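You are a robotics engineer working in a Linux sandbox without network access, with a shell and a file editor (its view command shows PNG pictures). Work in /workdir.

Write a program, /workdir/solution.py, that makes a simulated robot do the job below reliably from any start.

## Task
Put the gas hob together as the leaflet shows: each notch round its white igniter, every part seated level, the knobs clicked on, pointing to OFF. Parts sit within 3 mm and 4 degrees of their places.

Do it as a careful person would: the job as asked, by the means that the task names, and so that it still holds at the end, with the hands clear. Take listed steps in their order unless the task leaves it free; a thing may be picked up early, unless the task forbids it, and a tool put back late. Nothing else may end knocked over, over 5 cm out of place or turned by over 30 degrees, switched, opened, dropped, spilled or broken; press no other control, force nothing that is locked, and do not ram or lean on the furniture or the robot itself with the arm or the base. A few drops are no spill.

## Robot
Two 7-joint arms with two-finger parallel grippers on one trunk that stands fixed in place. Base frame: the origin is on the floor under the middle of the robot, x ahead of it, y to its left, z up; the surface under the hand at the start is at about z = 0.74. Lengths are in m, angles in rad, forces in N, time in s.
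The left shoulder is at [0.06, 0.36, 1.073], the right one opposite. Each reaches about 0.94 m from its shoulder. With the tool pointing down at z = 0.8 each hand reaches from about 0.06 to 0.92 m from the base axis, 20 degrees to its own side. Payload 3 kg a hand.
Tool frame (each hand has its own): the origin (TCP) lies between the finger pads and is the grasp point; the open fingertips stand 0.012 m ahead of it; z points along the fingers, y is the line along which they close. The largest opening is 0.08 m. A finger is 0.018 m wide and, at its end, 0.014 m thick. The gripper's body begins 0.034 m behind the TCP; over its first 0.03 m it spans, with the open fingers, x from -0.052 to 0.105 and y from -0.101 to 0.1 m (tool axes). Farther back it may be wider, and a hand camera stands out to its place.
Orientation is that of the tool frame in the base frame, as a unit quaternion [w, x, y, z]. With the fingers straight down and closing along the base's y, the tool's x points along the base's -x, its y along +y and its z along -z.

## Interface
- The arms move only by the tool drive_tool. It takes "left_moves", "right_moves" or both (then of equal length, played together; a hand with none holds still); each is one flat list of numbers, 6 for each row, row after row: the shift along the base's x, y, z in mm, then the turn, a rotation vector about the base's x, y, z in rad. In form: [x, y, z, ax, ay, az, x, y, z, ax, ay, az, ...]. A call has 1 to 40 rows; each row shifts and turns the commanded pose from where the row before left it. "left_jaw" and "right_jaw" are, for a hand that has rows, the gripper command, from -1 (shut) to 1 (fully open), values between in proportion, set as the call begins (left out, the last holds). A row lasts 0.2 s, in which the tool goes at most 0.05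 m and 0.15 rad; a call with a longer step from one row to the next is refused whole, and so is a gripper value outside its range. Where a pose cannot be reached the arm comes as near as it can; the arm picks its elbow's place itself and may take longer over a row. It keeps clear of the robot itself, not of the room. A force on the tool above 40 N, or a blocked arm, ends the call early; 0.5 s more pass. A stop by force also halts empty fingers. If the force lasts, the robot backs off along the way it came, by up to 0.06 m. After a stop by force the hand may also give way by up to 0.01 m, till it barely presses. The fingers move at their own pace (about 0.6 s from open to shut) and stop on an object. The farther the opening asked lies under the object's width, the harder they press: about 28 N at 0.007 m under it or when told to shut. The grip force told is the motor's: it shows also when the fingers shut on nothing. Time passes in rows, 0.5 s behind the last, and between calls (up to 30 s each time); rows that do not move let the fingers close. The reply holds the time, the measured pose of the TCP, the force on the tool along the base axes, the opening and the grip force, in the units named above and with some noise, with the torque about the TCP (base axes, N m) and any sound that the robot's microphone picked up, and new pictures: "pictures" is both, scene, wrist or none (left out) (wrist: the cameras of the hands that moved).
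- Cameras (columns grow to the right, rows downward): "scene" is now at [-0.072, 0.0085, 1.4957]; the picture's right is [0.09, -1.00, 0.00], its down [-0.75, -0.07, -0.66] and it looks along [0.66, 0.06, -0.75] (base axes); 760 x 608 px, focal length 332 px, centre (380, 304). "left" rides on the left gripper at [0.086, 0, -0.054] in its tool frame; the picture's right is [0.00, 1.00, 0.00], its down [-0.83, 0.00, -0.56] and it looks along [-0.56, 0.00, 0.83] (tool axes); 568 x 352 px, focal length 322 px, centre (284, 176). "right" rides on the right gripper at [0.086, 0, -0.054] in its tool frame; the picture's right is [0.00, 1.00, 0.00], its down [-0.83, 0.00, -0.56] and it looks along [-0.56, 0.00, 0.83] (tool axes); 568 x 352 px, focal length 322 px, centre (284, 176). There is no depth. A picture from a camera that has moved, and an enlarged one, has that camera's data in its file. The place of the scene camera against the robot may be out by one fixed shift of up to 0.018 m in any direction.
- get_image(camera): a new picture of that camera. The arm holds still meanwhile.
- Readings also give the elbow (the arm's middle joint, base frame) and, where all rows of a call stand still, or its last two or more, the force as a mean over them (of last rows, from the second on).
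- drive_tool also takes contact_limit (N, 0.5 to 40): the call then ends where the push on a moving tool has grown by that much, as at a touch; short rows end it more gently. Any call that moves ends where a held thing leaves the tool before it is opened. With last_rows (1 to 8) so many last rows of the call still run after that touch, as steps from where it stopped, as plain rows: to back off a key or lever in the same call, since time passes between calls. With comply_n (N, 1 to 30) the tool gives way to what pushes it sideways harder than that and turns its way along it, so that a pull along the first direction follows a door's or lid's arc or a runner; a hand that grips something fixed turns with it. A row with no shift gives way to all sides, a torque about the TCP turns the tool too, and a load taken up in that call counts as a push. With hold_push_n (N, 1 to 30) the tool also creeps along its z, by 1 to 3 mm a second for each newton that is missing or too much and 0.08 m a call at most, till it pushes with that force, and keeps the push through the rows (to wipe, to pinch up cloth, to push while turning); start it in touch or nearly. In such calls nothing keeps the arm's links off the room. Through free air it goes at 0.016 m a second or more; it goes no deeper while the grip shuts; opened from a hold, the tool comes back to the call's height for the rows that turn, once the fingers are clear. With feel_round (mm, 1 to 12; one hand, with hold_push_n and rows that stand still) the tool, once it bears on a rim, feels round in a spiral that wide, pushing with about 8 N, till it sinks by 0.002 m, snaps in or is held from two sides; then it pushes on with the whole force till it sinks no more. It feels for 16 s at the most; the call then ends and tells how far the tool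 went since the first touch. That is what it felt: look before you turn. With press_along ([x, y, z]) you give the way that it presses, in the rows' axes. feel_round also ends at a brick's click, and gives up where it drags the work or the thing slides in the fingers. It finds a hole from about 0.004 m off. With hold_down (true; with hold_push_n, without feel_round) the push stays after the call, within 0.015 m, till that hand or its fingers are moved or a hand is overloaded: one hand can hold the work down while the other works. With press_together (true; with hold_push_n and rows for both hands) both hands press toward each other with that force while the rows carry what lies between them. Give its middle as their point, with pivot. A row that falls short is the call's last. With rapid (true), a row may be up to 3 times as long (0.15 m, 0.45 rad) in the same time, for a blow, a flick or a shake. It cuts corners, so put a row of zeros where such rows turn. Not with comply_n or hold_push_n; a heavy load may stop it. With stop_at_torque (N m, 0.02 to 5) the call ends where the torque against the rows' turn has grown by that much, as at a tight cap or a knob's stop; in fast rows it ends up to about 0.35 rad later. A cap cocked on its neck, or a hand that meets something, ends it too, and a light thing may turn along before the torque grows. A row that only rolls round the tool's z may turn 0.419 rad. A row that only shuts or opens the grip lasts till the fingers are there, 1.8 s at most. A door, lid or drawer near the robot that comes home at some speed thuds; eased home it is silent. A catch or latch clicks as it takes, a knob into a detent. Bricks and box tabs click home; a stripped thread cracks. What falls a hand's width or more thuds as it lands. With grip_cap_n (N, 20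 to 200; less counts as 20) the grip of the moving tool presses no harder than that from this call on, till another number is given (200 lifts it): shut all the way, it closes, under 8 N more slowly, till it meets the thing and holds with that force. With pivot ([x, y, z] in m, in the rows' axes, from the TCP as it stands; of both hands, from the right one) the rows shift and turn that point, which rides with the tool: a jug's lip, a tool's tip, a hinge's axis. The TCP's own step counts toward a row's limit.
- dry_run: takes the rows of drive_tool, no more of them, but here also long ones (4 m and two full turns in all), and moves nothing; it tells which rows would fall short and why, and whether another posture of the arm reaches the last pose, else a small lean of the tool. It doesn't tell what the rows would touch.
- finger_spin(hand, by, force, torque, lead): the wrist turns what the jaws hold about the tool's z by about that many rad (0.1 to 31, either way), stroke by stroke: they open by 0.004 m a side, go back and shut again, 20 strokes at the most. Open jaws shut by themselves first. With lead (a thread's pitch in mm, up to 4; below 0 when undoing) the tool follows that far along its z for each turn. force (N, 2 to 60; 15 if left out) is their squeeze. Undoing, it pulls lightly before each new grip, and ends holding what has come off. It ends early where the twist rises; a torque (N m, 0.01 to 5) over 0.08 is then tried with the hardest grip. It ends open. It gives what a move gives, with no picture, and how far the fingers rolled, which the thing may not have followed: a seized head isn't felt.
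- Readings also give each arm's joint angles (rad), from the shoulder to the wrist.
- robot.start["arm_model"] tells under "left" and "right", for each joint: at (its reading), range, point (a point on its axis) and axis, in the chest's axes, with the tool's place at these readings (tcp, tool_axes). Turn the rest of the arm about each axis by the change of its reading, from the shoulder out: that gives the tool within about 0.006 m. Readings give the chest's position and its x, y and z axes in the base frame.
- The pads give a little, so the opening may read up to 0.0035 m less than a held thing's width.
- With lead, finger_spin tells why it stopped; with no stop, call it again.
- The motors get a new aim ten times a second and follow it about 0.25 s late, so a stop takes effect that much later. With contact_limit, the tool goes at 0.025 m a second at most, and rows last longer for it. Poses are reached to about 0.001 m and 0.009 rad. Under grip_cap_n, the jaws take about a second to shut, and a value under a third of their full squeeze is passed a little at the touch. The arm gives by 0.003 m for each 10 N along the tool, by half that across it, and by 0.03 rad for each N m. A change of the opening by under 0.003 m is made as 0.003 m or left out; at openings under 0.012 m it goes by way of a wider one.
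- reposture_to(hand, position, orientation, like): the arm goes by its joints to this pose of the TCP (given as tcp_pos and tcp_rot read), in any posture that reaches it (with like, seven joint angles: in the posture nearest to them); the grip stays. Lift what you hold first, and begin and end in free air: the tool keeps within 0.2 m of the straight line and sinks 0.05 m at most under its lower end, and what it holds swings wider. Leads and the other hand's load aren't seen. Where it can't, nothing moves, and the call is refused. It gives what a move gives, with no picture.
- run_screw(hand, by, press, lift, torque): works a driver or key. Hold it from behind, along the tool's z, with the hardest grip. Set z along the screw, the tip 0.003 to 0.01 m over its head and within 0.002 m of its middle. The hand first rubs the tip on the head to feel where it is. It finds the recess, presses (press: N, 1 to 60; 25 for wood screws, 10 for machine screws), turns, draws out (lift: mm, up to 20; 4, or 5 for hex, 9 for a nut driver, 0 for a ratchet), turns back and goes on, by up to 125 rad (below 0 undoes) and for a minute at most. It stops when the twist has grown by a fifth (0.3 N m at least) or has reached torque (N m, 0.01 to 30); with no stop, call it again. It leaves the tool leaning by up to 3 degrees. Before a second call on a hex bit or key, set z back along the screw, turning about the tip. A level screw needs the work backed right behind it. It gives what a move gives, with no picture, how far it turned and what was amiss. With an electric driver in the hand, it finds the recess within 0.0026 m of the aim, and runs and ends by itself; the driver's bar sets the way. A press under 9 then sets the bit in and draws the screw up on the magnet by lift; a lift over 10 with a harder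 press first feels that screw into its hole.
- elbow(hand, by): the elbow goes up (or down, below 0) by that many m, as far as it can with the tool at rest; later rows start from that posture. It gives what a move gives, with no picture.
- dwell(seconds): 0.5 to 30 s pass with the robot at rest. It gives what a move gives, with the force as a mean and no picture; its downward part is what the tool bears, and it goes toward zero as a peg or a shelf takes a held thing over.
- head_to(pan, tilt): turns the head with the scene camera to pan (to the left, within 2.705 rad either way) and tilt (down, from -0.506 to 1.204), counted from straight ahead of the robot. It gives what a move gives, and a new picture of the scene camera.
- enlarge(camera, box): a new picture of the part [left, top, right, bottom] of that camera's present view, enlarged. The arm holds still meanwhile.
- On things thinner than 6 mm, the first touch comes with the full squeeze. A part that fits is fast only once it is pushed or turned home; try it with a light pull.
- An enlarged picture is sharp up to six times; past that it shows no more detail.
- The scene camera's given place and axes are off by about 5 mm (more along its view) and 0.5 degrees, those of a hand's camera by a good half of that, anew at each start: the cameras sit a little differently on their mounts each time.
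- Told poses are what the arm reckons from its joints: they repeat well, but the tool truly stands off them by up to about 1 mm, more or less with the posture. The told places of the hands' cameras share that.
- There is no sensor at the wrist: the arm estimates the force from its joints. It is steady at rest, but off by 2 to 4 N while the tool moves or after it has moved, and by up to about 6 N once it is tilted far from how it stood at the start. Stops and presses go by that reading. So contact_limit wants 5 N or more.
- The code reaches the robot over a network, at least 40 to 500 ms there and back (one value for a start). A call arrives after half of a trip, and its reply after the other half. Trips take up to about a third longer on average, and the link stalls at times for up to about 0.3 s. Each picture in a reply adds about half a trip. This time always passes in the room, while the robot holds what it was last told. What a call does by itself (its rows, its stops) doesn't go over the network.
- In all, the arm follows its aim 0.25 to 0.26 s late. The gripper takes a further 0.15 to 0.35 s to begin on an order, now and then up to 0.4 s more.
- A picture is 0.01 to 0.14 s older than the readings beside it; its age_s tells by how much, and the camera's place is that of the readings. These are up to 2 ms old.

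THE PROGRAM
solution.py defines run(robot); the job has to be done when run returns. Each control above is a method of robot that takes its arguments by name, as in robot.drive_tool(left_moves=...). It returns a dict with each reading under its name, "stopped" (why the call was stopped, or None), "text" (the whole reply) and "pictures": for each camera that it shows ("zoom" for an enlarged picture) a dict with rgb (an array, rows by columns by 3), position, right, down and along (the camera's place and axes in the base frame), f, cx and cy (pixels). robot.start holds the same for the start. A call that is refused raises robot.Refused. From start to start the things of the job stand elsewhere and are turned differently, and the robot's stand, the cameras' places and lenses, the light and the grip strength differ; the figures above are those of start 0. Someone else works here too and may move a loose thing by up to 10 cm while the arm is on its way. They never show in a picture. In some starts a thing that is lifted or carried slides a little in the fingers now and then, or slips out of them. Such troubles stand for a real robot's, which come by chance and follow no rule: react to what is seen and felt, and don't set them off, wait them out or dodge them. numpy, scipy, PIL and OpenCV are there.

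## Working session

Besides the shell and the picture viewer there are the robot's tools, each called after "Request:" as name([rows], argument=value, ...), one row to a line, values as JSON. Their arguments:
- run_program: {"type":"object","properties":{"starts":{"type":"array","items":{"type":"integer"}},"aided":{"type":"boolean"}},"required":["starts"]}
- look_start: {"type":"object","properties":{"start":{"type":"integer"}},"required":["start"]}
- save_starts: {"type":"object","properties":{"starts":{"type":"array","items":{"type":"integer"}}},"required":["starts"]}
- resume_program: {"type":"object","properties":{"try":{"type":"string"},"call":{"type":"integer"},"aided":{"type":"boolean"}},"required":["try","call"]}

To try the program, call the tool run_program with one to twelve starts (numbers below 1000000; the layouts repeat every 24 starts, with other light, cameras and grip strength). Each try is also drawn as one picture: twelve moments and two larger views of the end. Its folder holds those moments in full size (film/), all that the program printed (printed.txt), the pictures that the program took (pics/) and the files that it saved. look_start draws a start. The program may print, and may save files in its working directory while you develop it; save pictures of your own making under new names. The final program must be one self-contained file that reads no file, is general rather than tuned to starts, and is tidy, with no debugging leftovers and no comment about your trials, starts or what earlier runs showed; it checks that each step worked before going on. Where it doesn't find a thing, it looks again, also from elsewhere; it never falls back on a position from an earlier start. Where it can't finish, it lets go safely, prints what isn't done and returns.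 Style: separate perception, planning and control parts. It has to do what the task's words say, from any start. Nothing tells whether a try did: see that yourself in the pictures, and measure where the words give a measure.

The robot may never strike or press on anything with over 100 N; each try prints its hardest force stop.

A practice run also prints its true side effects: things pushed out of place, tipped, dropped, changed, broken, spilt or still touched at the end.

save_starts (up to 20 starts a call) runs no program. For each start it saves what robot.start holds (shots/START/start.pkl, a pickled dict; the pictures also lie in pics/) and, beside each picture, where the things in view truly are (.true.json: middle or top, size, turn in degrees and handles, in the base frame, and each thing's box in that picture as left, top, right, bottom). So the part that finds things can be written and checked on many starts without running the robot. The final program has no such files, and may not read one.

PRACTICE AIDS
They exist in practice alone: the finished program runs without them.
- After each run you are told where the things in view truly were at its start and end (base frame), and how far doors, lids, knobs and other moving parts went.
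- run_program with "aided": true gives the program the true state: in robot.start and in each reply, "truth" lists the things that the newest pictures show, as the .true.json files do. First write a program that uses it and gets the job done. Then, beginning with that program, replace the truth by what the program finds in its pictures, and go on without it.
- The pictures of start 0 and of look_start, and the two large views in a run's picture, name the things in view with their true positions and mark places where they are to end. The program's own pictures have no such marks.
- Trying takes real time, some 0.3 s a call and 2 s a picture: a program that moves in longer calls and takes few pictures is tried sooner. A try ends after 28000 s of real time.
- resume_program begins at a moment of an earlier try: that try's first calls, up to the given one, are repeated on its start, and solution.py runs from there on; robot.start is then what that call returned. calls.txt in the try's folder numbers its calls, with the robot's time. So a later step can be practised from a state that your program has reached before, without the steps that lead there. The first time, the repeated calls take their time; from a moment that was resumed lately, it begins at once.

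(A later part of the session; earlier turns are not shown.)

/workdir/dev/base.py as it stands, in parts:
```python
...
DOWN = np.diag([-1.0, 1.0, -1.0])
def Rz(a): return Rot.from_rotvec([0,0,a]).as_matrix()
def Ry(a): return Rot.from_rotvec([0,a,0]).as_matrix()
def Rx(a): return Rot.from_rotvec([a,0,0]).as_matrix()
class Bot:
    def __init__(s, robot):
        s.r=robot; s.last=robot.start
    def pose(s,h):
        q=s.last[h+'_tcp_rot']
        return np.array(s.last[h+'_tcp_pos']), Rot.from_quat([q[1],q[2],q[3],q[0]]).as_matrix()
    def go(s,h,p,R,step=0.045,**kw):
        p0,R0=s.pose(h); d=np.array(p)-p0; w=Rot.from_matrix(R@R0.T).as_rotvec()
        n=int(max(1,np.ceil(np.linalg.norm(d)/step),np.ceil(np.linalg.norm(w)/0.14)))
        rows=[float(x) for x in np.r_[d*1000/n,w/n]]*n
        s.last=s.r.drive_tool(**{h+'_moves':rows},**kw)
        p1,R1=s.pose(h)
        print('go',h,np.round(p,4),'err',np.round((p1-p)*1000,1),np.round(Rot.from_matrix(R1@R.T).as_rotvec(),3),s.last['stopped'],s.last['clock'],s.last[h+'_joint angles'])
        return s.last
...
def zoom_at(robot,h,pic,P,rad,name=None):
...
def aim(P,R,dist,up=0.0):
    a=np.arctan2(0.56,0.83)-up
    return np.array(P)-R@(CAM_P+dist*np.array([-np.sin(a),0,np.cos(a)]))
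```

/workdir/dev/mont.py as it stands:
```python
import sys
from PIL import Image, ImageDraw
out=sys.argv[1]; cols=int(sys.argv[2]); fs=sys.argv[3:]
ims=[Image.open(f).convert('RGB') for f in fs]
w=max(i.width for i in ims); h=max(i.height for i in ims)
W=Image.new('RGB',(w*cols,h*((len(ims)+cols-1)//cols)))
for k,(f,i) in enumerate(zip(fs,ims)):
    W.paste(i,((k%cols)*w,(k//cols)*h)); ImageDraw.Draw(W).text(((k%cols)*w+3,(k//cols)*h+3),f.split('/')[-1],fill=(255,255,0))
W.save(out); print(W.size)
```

View /tmp/a.png

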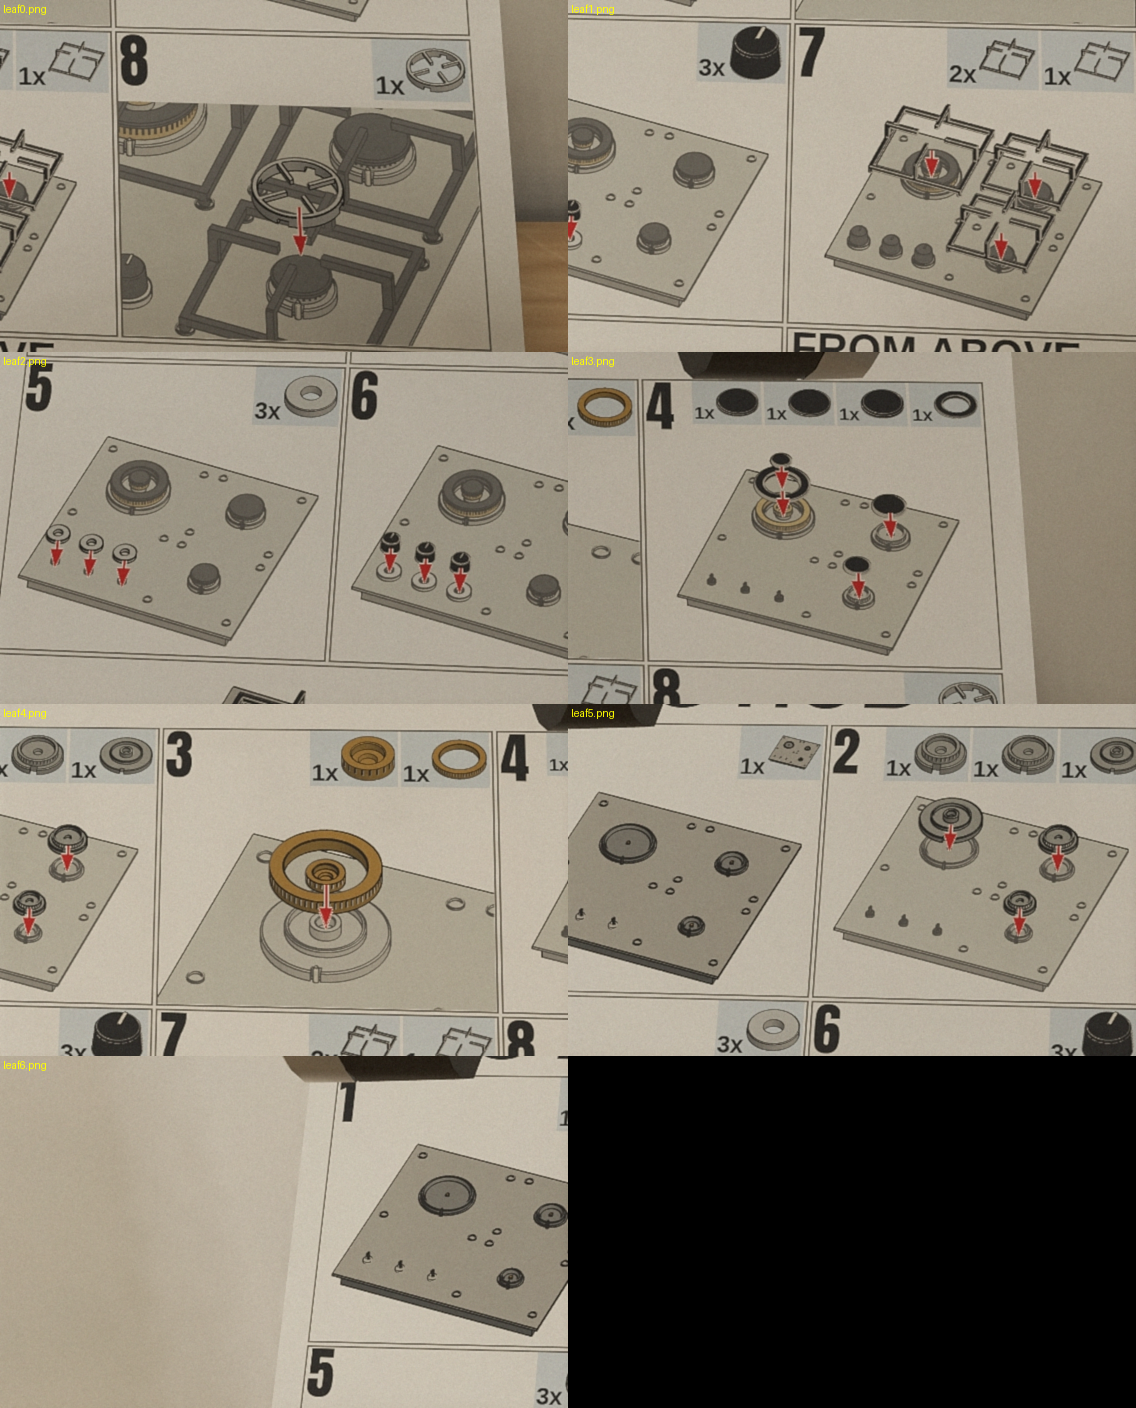

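View /tmp/b.png

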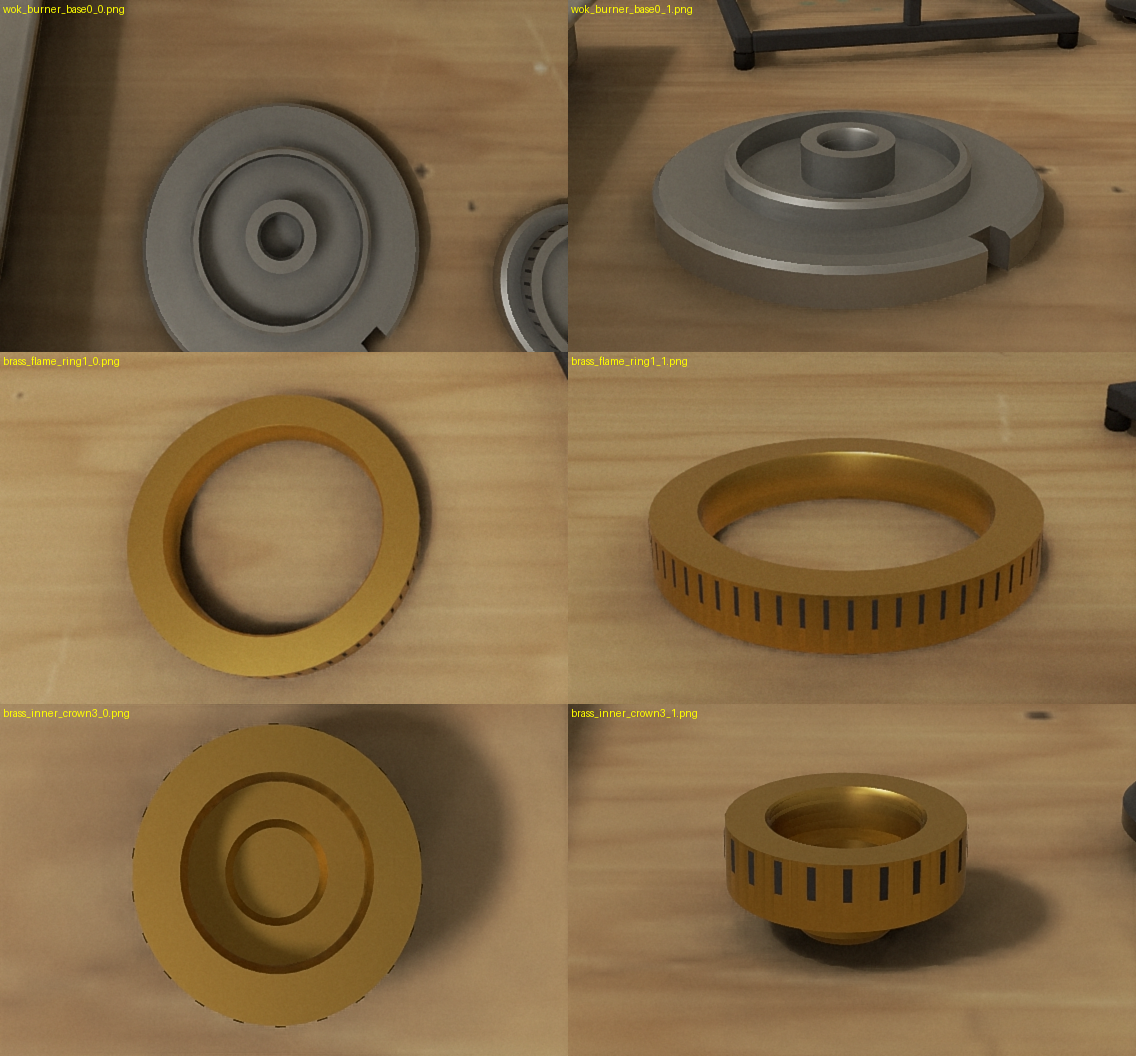

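View /tmp/c.png

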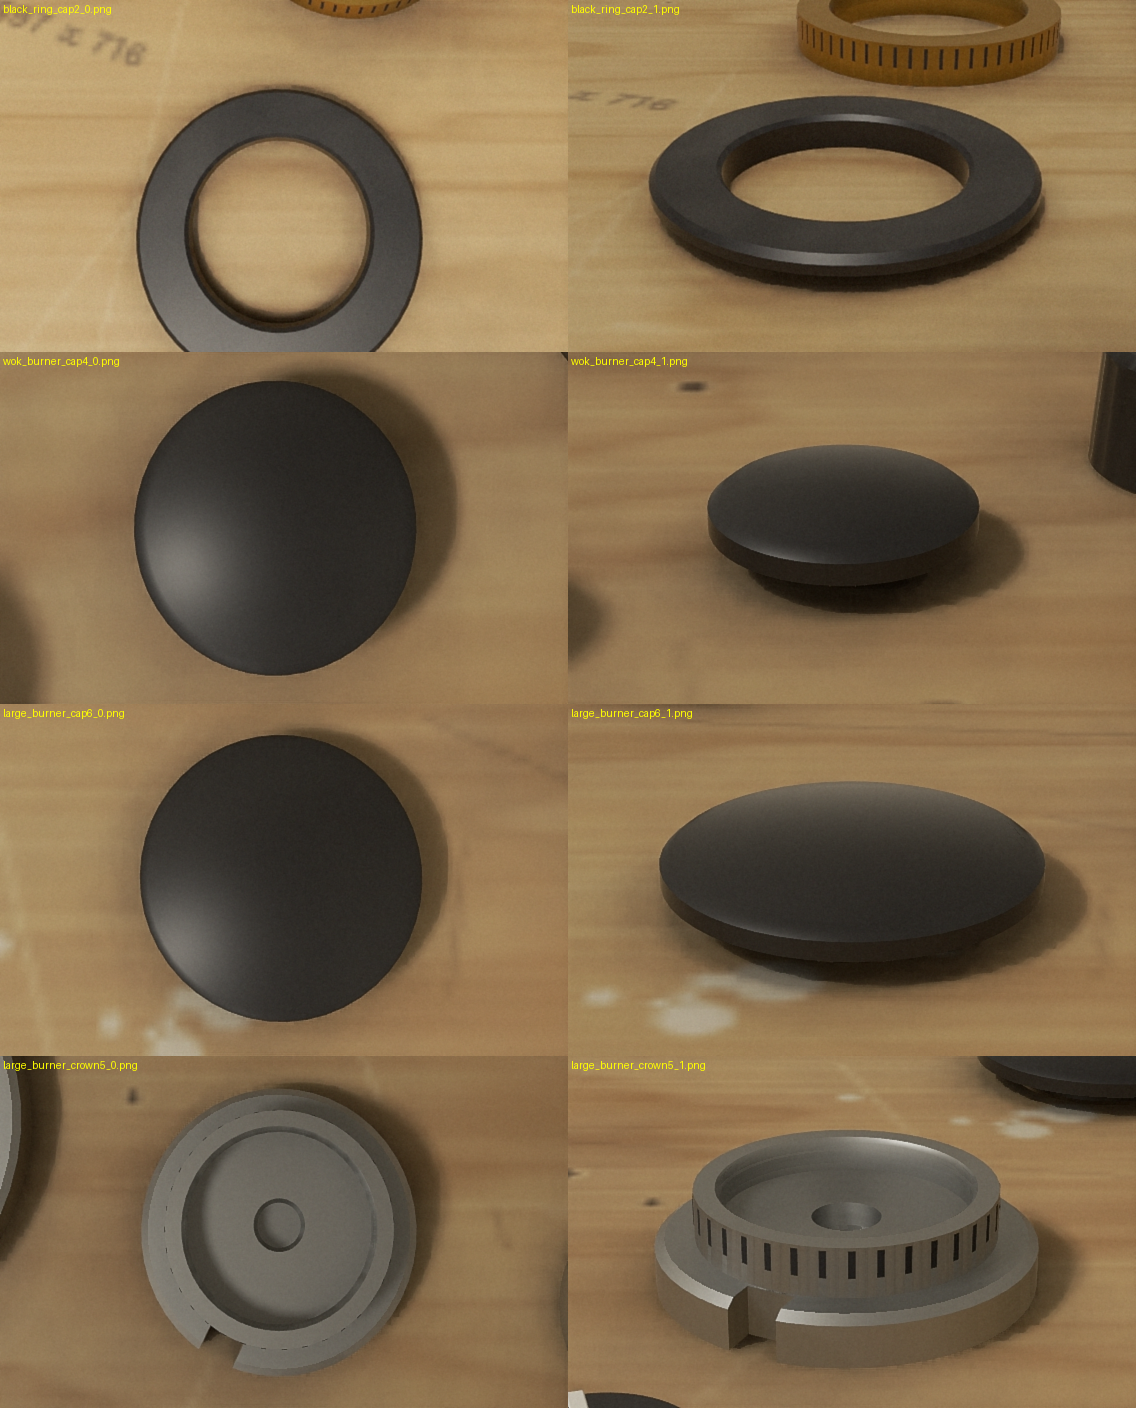

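View /tmp/d.png

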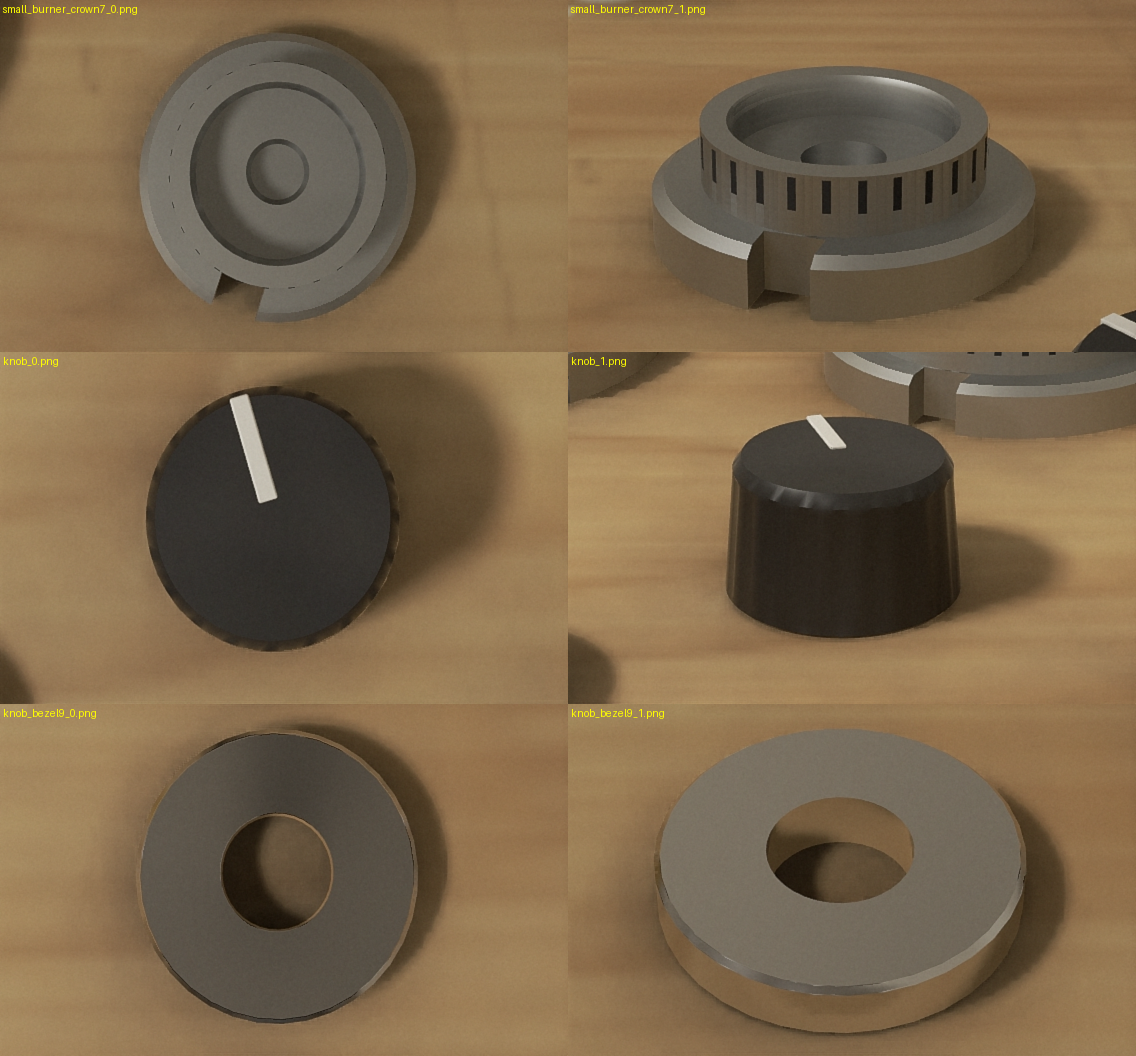

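View /tmp/e.png

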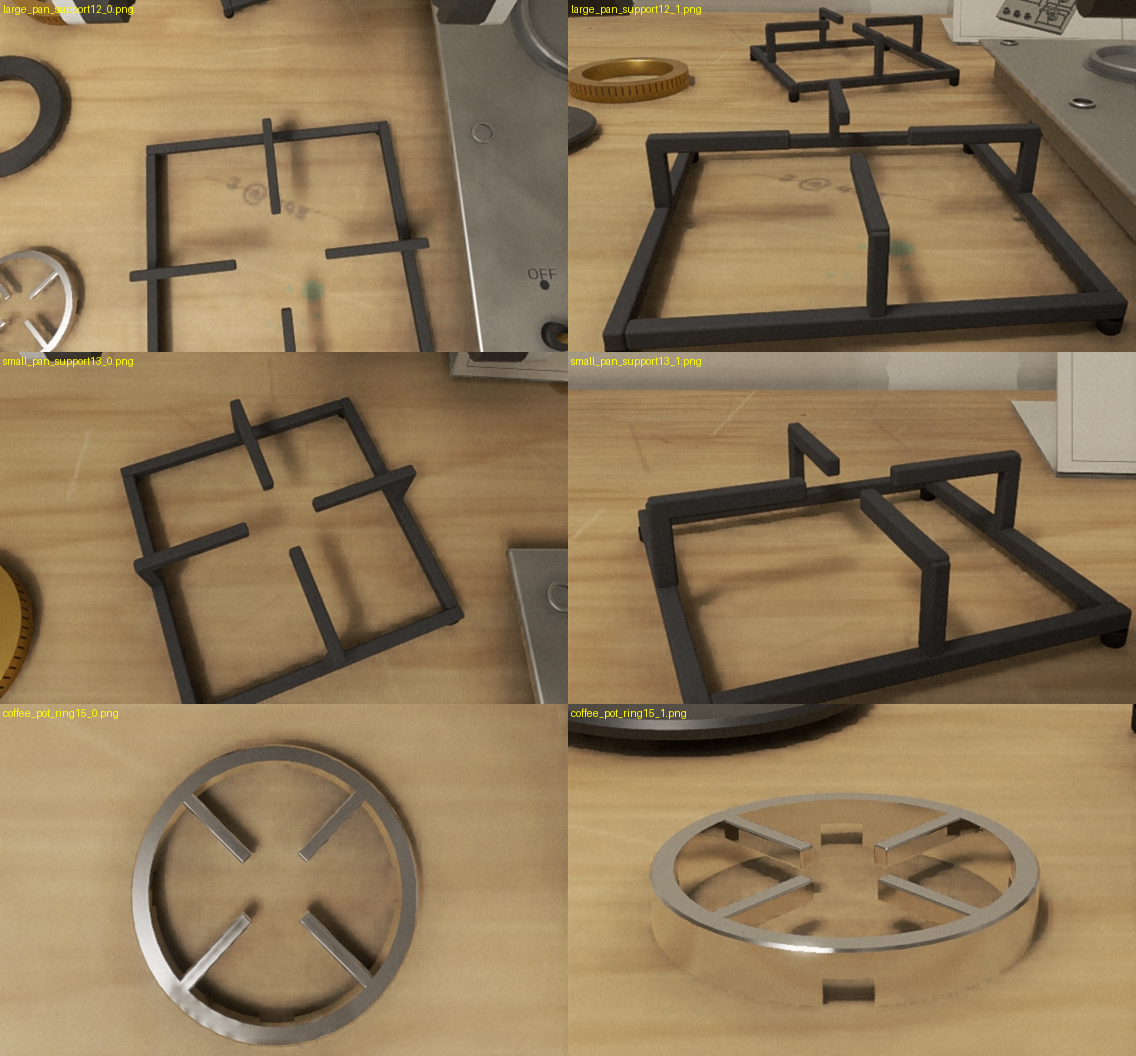

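```bash
cd /workdir; cat > /tmp/r.py <<'E'
import json,numpy as np,pickle
def need_tilt(P,S,margin=0.005):
    d=np.hypot(*(np.array(P[:2])-S[:2]))
    for t in range(0,70):
        a=np.radians(t)
        w=np.array([d-0.207*np.sin(a)-0.088*np.cos(a),P[2]+0.207*np.cos(a)-0.088*np.sin(a)-S[2]])
        if np.hypot(*w)<0.7194-margin: return t
    return 99
L=np.array([.06,.36,1.073]);R=L*[1,-1,1]
for s in range(24):
    t=json.load(open(f'shots/{s}/pics/000_scene.true.json'))['things']
    out=[]
    for i in (1,2,6,7,8,13,14):
        P=t[i]['centre']; S=L if P[1]>0 else R
        out.append('%s %.3f %2d'%(''.join(w[0] for w in t[i]['name'].split()),np.hypot(P[0]-S[0],P[1]-S[1]),need_tilt([P[0],P[1],max(.753,t[i]['foot_top_z'][1])],S)))
    print(s,' | '.join(out),'| wok L',need_tilt(t[0]['centre'],L))
p=pickle.load(open('shots/0/start.pkl','rb'))['pictures']['left']
for n,(u,v) in dict(wok=(330,232),large=(154,243),small=(105,85),off1=(431,56),off2=(349,56),off3=(267,56)).items():
    d=p['along']+p['right']*(u-284)/p['f']+p['down']*(v-176)/p['f']
    print(n,p['position']+d*(0.775-p['position'][2])/d[2])
E
python3 /tmp/r.py; python3 -c "import torch" ; pip list 2>/dev/null | head -40; which gcc g++ cc; free -g
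```

```text
0 bfr 0.779  0 | brc 0.664  0 | lbc 0.708  0 | sbc 0.567  0 | sbc 0.842 17 | sps 0.789  0 | sps 0.857 20 | wok L 18
1 bfr 0.855 22 | brc 0.662  0 | lbc 0.710  0 | sbc 0.563  0 | sbc 0.831 13 | sps 0.774  0 | sps 0.850 17 | wok L 7
2 bfr 0.858 23 | brc 0.729  0 | lbc 0.757  0 | sbc 0.619  0 | sbc 0.851 21 | sps 0.818  6 | sps 0.859 21 | wok L 6
3 bfr 0.772  0 | brc 0.634  0 | lbc 0.692  0 | sbc 0.604  0 | sbc 0.824 10 | sps 0.668  0 | sps 0.805  2 | wok L 6
4 bfr 0.885 99 | brc 0.725  0 | lbc 0.705  0 | sbc 0.581  0 | sbc 0.823 10 | sps 0.757  0 | sps 0.805  2 | wok L 0
5 bfr 0.748  0 | brc 0.620  0 | lbc 0.703  0 | sbc 0.608  0 | sbc 0.868 29 | sps 0.763  0 | sps 0.776  0 | wok L 6
6 bfr 0.874 33 | brc 0.708  0 | lbc 0.749  0 | sbc 0.620  0 | sbc 0.846 18 | sps 0.830 10 | sps 0.844 15 | wok L 8
7 bfr 0.776  0 | brc 0.641  0 | lbc 0.706  0 | sbc 0.566  0 | sbc 0.875 34 | sps 0.707  0 | sps 0.793  0 | wok L 16
8 bfr 0.839 16 | brc 0.717  0 | lbc 0.701  0 | sbc 0.559  0 | sbc 0.802  3 | sps 0.690  0 | sps 0.815  5 | wok L 0
9 bfr 0.762  0 | brc 0.619  0 | lbc 0.702  0 | sbc 0.666  0 | sbc 0.883 99 | sps 0.723  0 | sps 0.798  0 | wok L 6
10 bfr 0.849 19 | brc 0.687  0 | lbc 0.701  0 | sbc 0.576  0 | sbc 0.801  3 | sps 0.726  0 | sps 0.793  0 | wok L 0
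11 bfr 0.762  0 | brc 0.616  0 | lbc 0.711  0 | sbc 0.581  0 | sbc 0.871 32 | sps 0.723  0 | sps 0.819  6 | wok L 3
12 bfr 0.832 13 | brc 0.726  0 | lbc 0.686  0 | sbc 0.586  0 | sbc 0.832 13 | sps 0.731  0 | sps 0.822  8 | wok L 0
13 bfr 0.863 26 | brc 0.724  0 | lbc 0.692  0 | sbc 0.606  0 | sbc 0.867 29 | sps 0.713  0 | sps 0.842 14 | wok L 0
14 bfr 0.833 13 | brc 0.698  0 | lbc 0.739  0 | sbc 0.763  0 | sbc 0.865 28 | sps 0.757  0 | sps 0.834 11 | wok L 11
15 bfr 0.809  5 | brc 0.663  0 | lbc 0.703  0 | sbc 0.553  0 | sbc 0.806  4 | sps 0.754  0 | sps 0.800  1 | wok L 0
16 bfr 0.811  6 | brc 0.627  0 | lbc 0.699  0 | sbc 0.593  0 | sbc 0.816  8 | sps 0.740  0 | sps 0.788  0 | wok L 5
17 bfr 0.790  0 | brc 0.647  0 | lbc 0.698  0 | sbc 0.583  0 | sbc 0.845 18 | sps 0.775  0 | sps 0.805  2 | wok L 10
18 bfr 0.809  5 | brc 0.673  0 | lbc 0.696  0 | sbc 0.610  0 | sbc 0.831 13 | sps 0.812  4 | sps 0.844 15 | wok L 13
19 bfr 0.817  8 | brc 0.603  0 | lbc 0.711  0 | sbc 0.595  0 | sbc 0.846 18 | sps 0.759  0 | sps 0.800  1 | wok L 4
20 bfr 0.775  0 | brc 0.627  0 | lbc 0.697  0 | sbc 0.589  0 | sbc 0.818  8 | sps 0.793  0 | sps 0.788  0 | wok L 8
21 bfr 0.884 46 | brc 0.704  0 | lbc 0.698  0 | sbc 0.581  0 | sbc 0.819  8 | sps 0.785  0 | sps 0.781  0 | wok L 18
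22 bfr 0.783  0 | brc 0.656  0 | lbc 0.699  0 | sbc 0.569  0 | sbc 0.810  6 | sps 0.676  0 | sps 0.844 15 | wok L 14
23 bfr 0.782  0 | brc 0.617  0 | lbc 0.709  0 | sbc 0.611  0 | sbc 0.834 14 | sps 0.755  0 | sps 0.775  0 | wok L 7
wok [0.71076956 0.20180281 0.775     ]
large [ 0.72882701 -0.01827111  0.775     ]
small [ 0.52729941 -0.0167324   0.775     ]
off1 [0.50250381 0.27274849 0.775     ]
off2 [0.50236681 0.20177533 0.775     ]
off3 [0.50223001 0.13090683 0.775     ]
               total        used        free      shared  buff/cache   available
Mem:               3           0           3           0           0           3
Swap:              0           0           0Traceback (most recent call last):
  File "<string>", line 1, in <module>
    import torch
ModuleNotFoundError: No module named 'torch'
which: no gcc in (/usr/local/sbin:/usr/local/bin:/usr/sbin:/usr/bin:/sbin:/bin)
which: no g++ in (/usr/local/sbin:/usr/local/bin:/usr/sbin:/usr/bin:/sbin:/bin)
which: no cc in (/usr/local/sbin:/usr/local/bin:/usr/sbin:/usr/bin:/sbin:/bin)
```

```bash
cd /workdir; python3 - <<'E'
s=open('dev/base.py').read()
s=s.replace("        print('go'","        log('go'")
s=s.replace("class Bot:","def log(*a):\n    with open('log.txt','a') as f: print(*a,file=f)\nclass Bot:")
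open('dev/base.py','w').write(s)
E
cat dev/base.py > solution.py; cat >> solution.py <<'E'
def run(robot):
    b=Bot(robot)
    b.go('right',[0.5,-0.45,1.05],DOWN)
    C=np.array([0.6,0.15,0.775])
    for h in ('left','right'):
        for yaw,tilt,dist in [(0,0,0.35),(0,0.25,0.35),(0,-0.25,0.35),(0.8,0.0,0.33),(-0.8,0.0,0.33),(1.5,0.1,0.33),(-1.5,0.1,0.33),(0,0,0.24)]:
            R=Rz(yaw)@Ry(tilt)@DOWN
            P=C+([0,0,0] if h=='left' else [-0.03,-0.06,0])
            r=b.go(h,aim(P,R,dist),R)
            b.last=robot.drive_tool(**{h+'_moves':[0]*12},pictures='wrist')
        if h=='left':
            for n,P,rad in [('wok',[0.711,0.202,0.78],0.06),('large',[0.729,-0.018,0.78],0.035),('small',[0.527,-0.017,0.78],0.03),('spindle',[0.47,0.2,0.785],0.025),('socket',[0.62,0.08,0.775],0.025)]:
                for j,(yaw,tilt,up) in enumerate([(0,0.3,0.3),(0,-0.45,0.0),(-1.2,-0.35,0)]):
                    R=Rz(yaw)@Ry(tilt)@DOWN
                    p=aim(P,R,0.2,up); p[2]=max(p[2],0.87)
                    r=b.go(h,p,R)
                    b.last=r=robot.drive_tool(**{h+'_moves':[0]*12},pictures='wrist')
                    zoom_at(robot,h,r['pictures'][h],P,rad,f'{n}_{j}')
            b.go('left',[0.5,0.5,1.05],DOWN)
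    b.go('right',[0.5,-0.1,0.95],Rz(0)@DOWN)
    R=Rz(-np.pi/2)@Ry(-0.9)@DOWN
    P=np.array([0.5,-0.1,0.97])
    r=b.go('left',aim(P,R,0.4),R,pictures='wrist')
    zoom_at(robot,'left',r['pictures']['left'],P,0.07,'hand0')
    r=b.go('right',[0.5,-0.1,0.95],Rz(np.pi/2)@DOWN)
    r=robot.get_image(camera='left')
    zoom_at(robot,'left',r['pictures']['left'],P,0.07,'hand1')
    zoom_at(robot,'left',r['pictures']['left'],P+[0,0,0.06],0.14,'hand2')
E
```

```text
(no output)
```

Request:
run_program(starts=[0], aided=true)

```text
start 0: the program ran to its end; ended at 142 s after 86 calls; force stops 0; side effects: none; picture: runs/006_start0/film.png
truly, at the start (base frame, m): wok burner base middle [0.664, -0.23, 0.752], turned -58.0 degrees; brass flame ring middle [0.781, 0.656, 0.748], turned -101.0 degrees; black ring cap middle [0.636, 0.69, 0.745], turned -100.0 degrees; brass inner crown middle [0.474, -0.2, 0.749], turned -64.0 degrees; wok burner cap middle [0.502, -0.269, 0.746], turned -93.0 degrees; large burner crown middle [0.64, -0.365, 0.75], turned -128.0 degrees; large burner cap middle [0.764, -0.434, 0.746], turned -95.0 degrees; small burner crown middle [0.615, -0.474, 0.75], turned -120.0 degrees; small burner cap middle [0.901, -0.4, 0.746], turned -93.0 degrees; knob bezel middle [0.416, -0.306, 0.744], turned -108.0 degrees; knob bezel middle [0.429, -0.408, 0.744], turned -94.0 degrees; knob bezel middle [0.434, -0.491, 0.744], turned -108.0 degrees; large pan support middle [0.518, 0.449, 0.768], turned -84.0 degrees; small pan support middle [0.844, 0.451, 0.768], turned -69.0 degrees; small pan support middle [0.909, -0.244, 0.768], turned -78.0 degrees; coffee pot ring middle [0.483, 0.642, 0.746], turned -89.0 degrees
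truly, at the end (base frame, m): wok burner base middle [0.664, -0.23, 0.752], turned -58.0 degrees; brass flame ring middle [0.781, 0.656, 0.748], turned -101.0 degrees; black ring cap middle [0.636, 0.69, 0.745], turned -100.0 degrees; brass inner crown middle [0.474, -0.2, 0.749], turned -64.0 degrees; wok burner cap middle [0.502, -0.269, 0.746], turned -93.0 degrees; large burner crown middle [0.64, -0.365, 0.75], turned -128.0 degrees; large burner cap middle [0.764, -0.434, 0.746], turned -95.0 degrees; small burner crown middle [0.615, -0.474, 0.75], turned -120.0 degrees; small burner cap middle [0.901, -0.4, 0.746], turned -93.0 degrees; knob bezel middle [0.416, -0.306, 0.744], turned -108.0 degrees; knob bezel middle [0.429, -0.408, 0.744], turned -94.0 degrees; knob bezel middle [0.434, -0.491, 0.744], turned -108.0 degrees; large pan support middle [0.518, 0.449, 0.768], turned -84.0 degrees; small pan support middle [0.844, 0.451, 0.768], turned -69.0 degrees; small pan support middle [0.909, -0.244, 0.768], turned -78.0 degrees; coffee pot ring middle [0.483, 0.642, 0.746], turned -89.0 degrees
```

```bash
cd /workdir/runs/006_start0; cut -c1-170 log.txt; ls pics | grep png | tr '\n' ' '; python3 ../../dev/mont.py /tmp/a.png 3 wok_?.png large_?.png small_?.png spindle_?.png;  python3 ../../dev/mont.py /tmp/b.png 3 socket_?.png hand?.png
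```

```text
go right [ 0.5  -0.45  1.05] err [ 0.5  1.  -0.3] [0. 0. 0.] None 2.2 [-0.079, -0.271, -0.117, 2.424, -0.038, 0.988, -0.169]
go left [0.4902 0.15   1.0111] err [-0.4  0.1 -0.4] [-0.002 -0.004  0.   ] None 3.2 [0.36, -0.133, 0.093, 2.389, 0.016, 0.88, 0.443]
go left [0.5521 0.15   1.031 ] err [ 0.1 -0.8 -0.5] [ 0.002  0.005 -0.002] None 6.0 [0.323, 0.138, 0.052, 1.963, 0.087, 1.279, 0.339]
go left [0.4352 0.15   0.9766] err [ 1.2 -1.1  0.7] [-0.001  0.003  0.006] None 9.8 [0.351, -0.29, 0.187, 2.719, -0.152, 0.499, 0.667]
go left [0.5313 0.0793 0.9946] err [-0.4  0.7 -0.2] [ 0.004 -0.    -0.001] None 13.9 [0.295, 0.094, 0.246, 2.162, -0.035, 0.892, 1.36]
go left [0.5313 0.2207 0.9946] err [ 0.2 -0.6 -0.1] [-0.004  0.006  0.003] None 18.7 [0.159, -0.065, 0.127, 2.358, 0.017, 0.853, -0.522]
go left [0.5946 0.074  1.0033] err [-0.2  0.1 -0.1] [ 0.002 -0.002  0.001] None 24.2 [0.346, 0.223, 0.133, 1.974, 0.075, 0.908, 1.93]
go left [0.5946 0.226  1.0033] err [ 0.1  0.2 -0.1] [-0.002 -0.002 -0.   ] None 30.8 [0.026, 0.105, 0.25, 2.117, -0.145, 0.958, -1.14]
go left [0.5518 0.15   0.92  ] err [ 0.   0.2 -0.1] [0.006 0.006 0.004] None 35.3 [0.197, 0.185, 0.206, 2.262, -0.063, 0.703, 0.452]
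go left [0.7785 0.202  0.903 ] err [ 0.5 -0.4  0.5] [-0.004 -0.009 -0.001] None 39.6 [0.143, 1.086, 0.129, 0.756, -0.049, 1.59, 0.225]
go left [0.6391 0.202  0.87  ] err [ 0.3  1.5 -0.7] [-0.001  0.002  0.006] None 44.4 [0.466, 0.401, -0.25, 2.29, -0.466, 0.03, 0.726]
go left [0.6883 0.2604 0.8761] err [-0.   0.5 -0.6] [-0.002 -0.003 -0.009] None 49.6 [-0.747, 0.723, 0.885, 1.998, -0.403, 0.545, -0.913]
go left [ 0.7965 -0.018   0.903 ] err [-26.5  66.6  -5.8] [-0.097 -0.135 -0.278] None 54.1 [0.25, 1.251, 0.459, 0.534, -0.337, 1.543, 0.18]
go left [ 0.6571 -0.018   0.87  ] err [ 1.   0.2 -1.3] [ 0.    -0.002  0.   ] None 58.9 [0.396, 0.637, 0.18, 1.805, -0.846, 0.44, 1.248]
go left [0.7063 0.0404 0.8761] err [-0.5 -0.1 -0. ] [-0.005  0.002 -0.003] None 64.2 [-0.307, 0.915, 0.855, 1.682, -0.63, 0.621, -0.471]
go left [ 0.5945 -0.017   0.903 ] err [ 0.6 -1.1  0.2] [ 0.006  0.003 -0.003] None 68.9 [0.072, 0.775, 0.654, 1.504, -0.281, 1.255, 0.752]
go left [ 0.4551 -0.017   0.87  ] err [0.2 0.  0. ] [-0.003 -0.006 -0.003] None 72.8 [0.422, 0.298, 0.323, 2.327, -1.18, 0.417, 1.789]
go left [0.5043 0.0414 0.8761] err [-0.4  0.   0.2] [ 0.001  0.    -0.002] None 77.4 [-0.518, 0.548, 0.998, 2.372, -0.766, 0.279, -0.129]
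go left [0.5375 0.2    0.908 ] err [ 0.5 -0.2 -0.2] [0.002 0.001 0.002] None 82.2 [-0.595, 0.407, 0.923, 2.143, -0.258, 1.054, 0.499]
go left [0.3981 0.2    0.8744] err [0.3 0.3 0.1] [-0.001  0.     0.004] None 86.3 [-0.785, -0.255, 1.407, 3.019, 0.106, -0.197, 0.557]
go left [0.4473 0.2584 0.8811] err [-0.3  0.7 -0.3] [-0.001  0.002 -0.007] None 91.3 [-0.061, 0.279, 0.024, 2.325, -2.454, -0.529, 1.297]
go left [0.6875 0.08   0.898 ] err [-200.   147.8  -15.4] [-0.322 -0.481 -0.958] None 94.4 [-0.03, 0.391, 0.197, 2.075, -2.862, -0.571, 2.07]
go left [0.5481 0.08   0.87  ] err [-23.9  56.6   3.8] [ 0.016  0.072 -0.378] None 98.2 [1.258, 0.644, -1.075, 2.161, -1.878, -0.576, 2.07]
go left [0.5973 0.1384 0.8711] err [-18.1   0.   -0.8] [-0.007 -0.015  0.205] None 101.8 [0.257, 0.611, 0.01, 1.721, -2.714, -0.572, 2.075]
go left [0.5  0.5  1.05] err [  73.5 -343.4 -172.3] [-0.169 -0.33  -0.935] None 104.8 [0.241, 0.567, -0.009, 1.775, -2.695, -0.569, 2.08]
go right [0.4602 0.09   1.0111] err [-0.2 -1.1  0.7] [0. 0. 0.] None 108.9 [0.396, 0.241, 0.473, 1.944, -0.131, 0.986, 0.932]
go right [0.5221 0.09   1.031 ] err [-51.2  -0.1 -16.2] [-0.004 -0.206  0.   ] None 112.1 [0.389, 0.281, 0.471, 1.876, -0.11, 1.049, 0.902]
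go right [0.4052 0.09   0.9766] err [ 0.5 -0.6 -0.4] [0.004 0.003 0.002] None 114.9 [0.497, 0.131, 0.456, 2.222, -0.407, 0.693, 1.243]
go right [0.5013 0.0193 0.9946] err [-0.6  0.5  0.1] [-0.002 -0.001  0.004] None 118.3 [0.262, 0.204, 0.468, 2.039, -0.117, 0.925, -0.01]
go right [0.5013 0.1607 0.9946] err [ -0.1 -86.3  -0.4] [ 0.004 -0.002  0.984] None 121.5 [0.4, 0.311, 0.408, 1.89, -0.145, 0.969, 0.688]
go right [0.5646 0.014  1.0033] err [-0.  -0.3 -0.3] [ 0.002 -0.002 -0.001] None 125.7 [0.206, 0.38, 0.508, 1.773, -0.283, 1.117, -0.674]
go right [0.5646 0.166  1.0033] err [  -0.5 -103.1   -0. ] [-8.000e-03  1.000e-03  2.039e+00] None 129.5 [0.375, 0.48, 0.387, 1.597, -0.175, 1.201, 0.264]
go right [0.5218 0.09   0.92  ] err [ 42.4 -27.2  83.2] [-0.032  0.093  0.539] None 132.0 [0.375, 0.478, 0.387, 1.597, -0.175, 1.201, 0.262]
go right [ 0.5  -0.1   0.95] err [ 0.2 -0.7  0.7] [ 0.008 -0.004 -0.002] None 135.2 [0.232, 0.061, 0.298, 2.339, -0.021, 0.738, 0.548]
go left [0.5    0.203  1.0347] err [ 38.7 -26.6 -88.3] [0.292 0.081 0.351] None 136.7 [-0.593, 0.541, 0.824, 1.939, -2.852, -0.572, 1.812]
go right [ 0.5  -0.1   0.95] err [ 0.7 -0.3  0.5] [-0.006  0.     0.003] None 140.5 [0.182, 0.068, 0.353, 2.33, -0.04, 0.752, -1.011]
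000_left.png 000_right.png 000_scene.png 003_left.png 006_left.png 008_left.png 011_left.png 014_left.png 017_left.png 020_left.png 022_left.png 025_left.png 026_zoom.png 029_left.png 030_zoom.png 033_left.png 034_zoom.png 036_left.png 038_zoom.png 040_left.png 042_zoom.png 044_left.png 045_zoom.png 048_left.png 049_zoom.png 051_left.png 053_zoom.png 055_left.png 056_zoom.png 059_left.png 060_zoom.png 063_left.png 064_zoom.png 066_left.png 068_zoom.png 070_left.png 071_zoom.png 074_left.png 075_zoom.png 077_left.png 078_zoom.png 082_right.png 085_right.png 087_right.png 090_right.png 092_right.png 095_right.png 097_right.png 099_right.png 102_left.png 103_zoom.png 106_left.png 107_zoom.png 108_zoom.png (1704, 1408)
(1704, 704)
```

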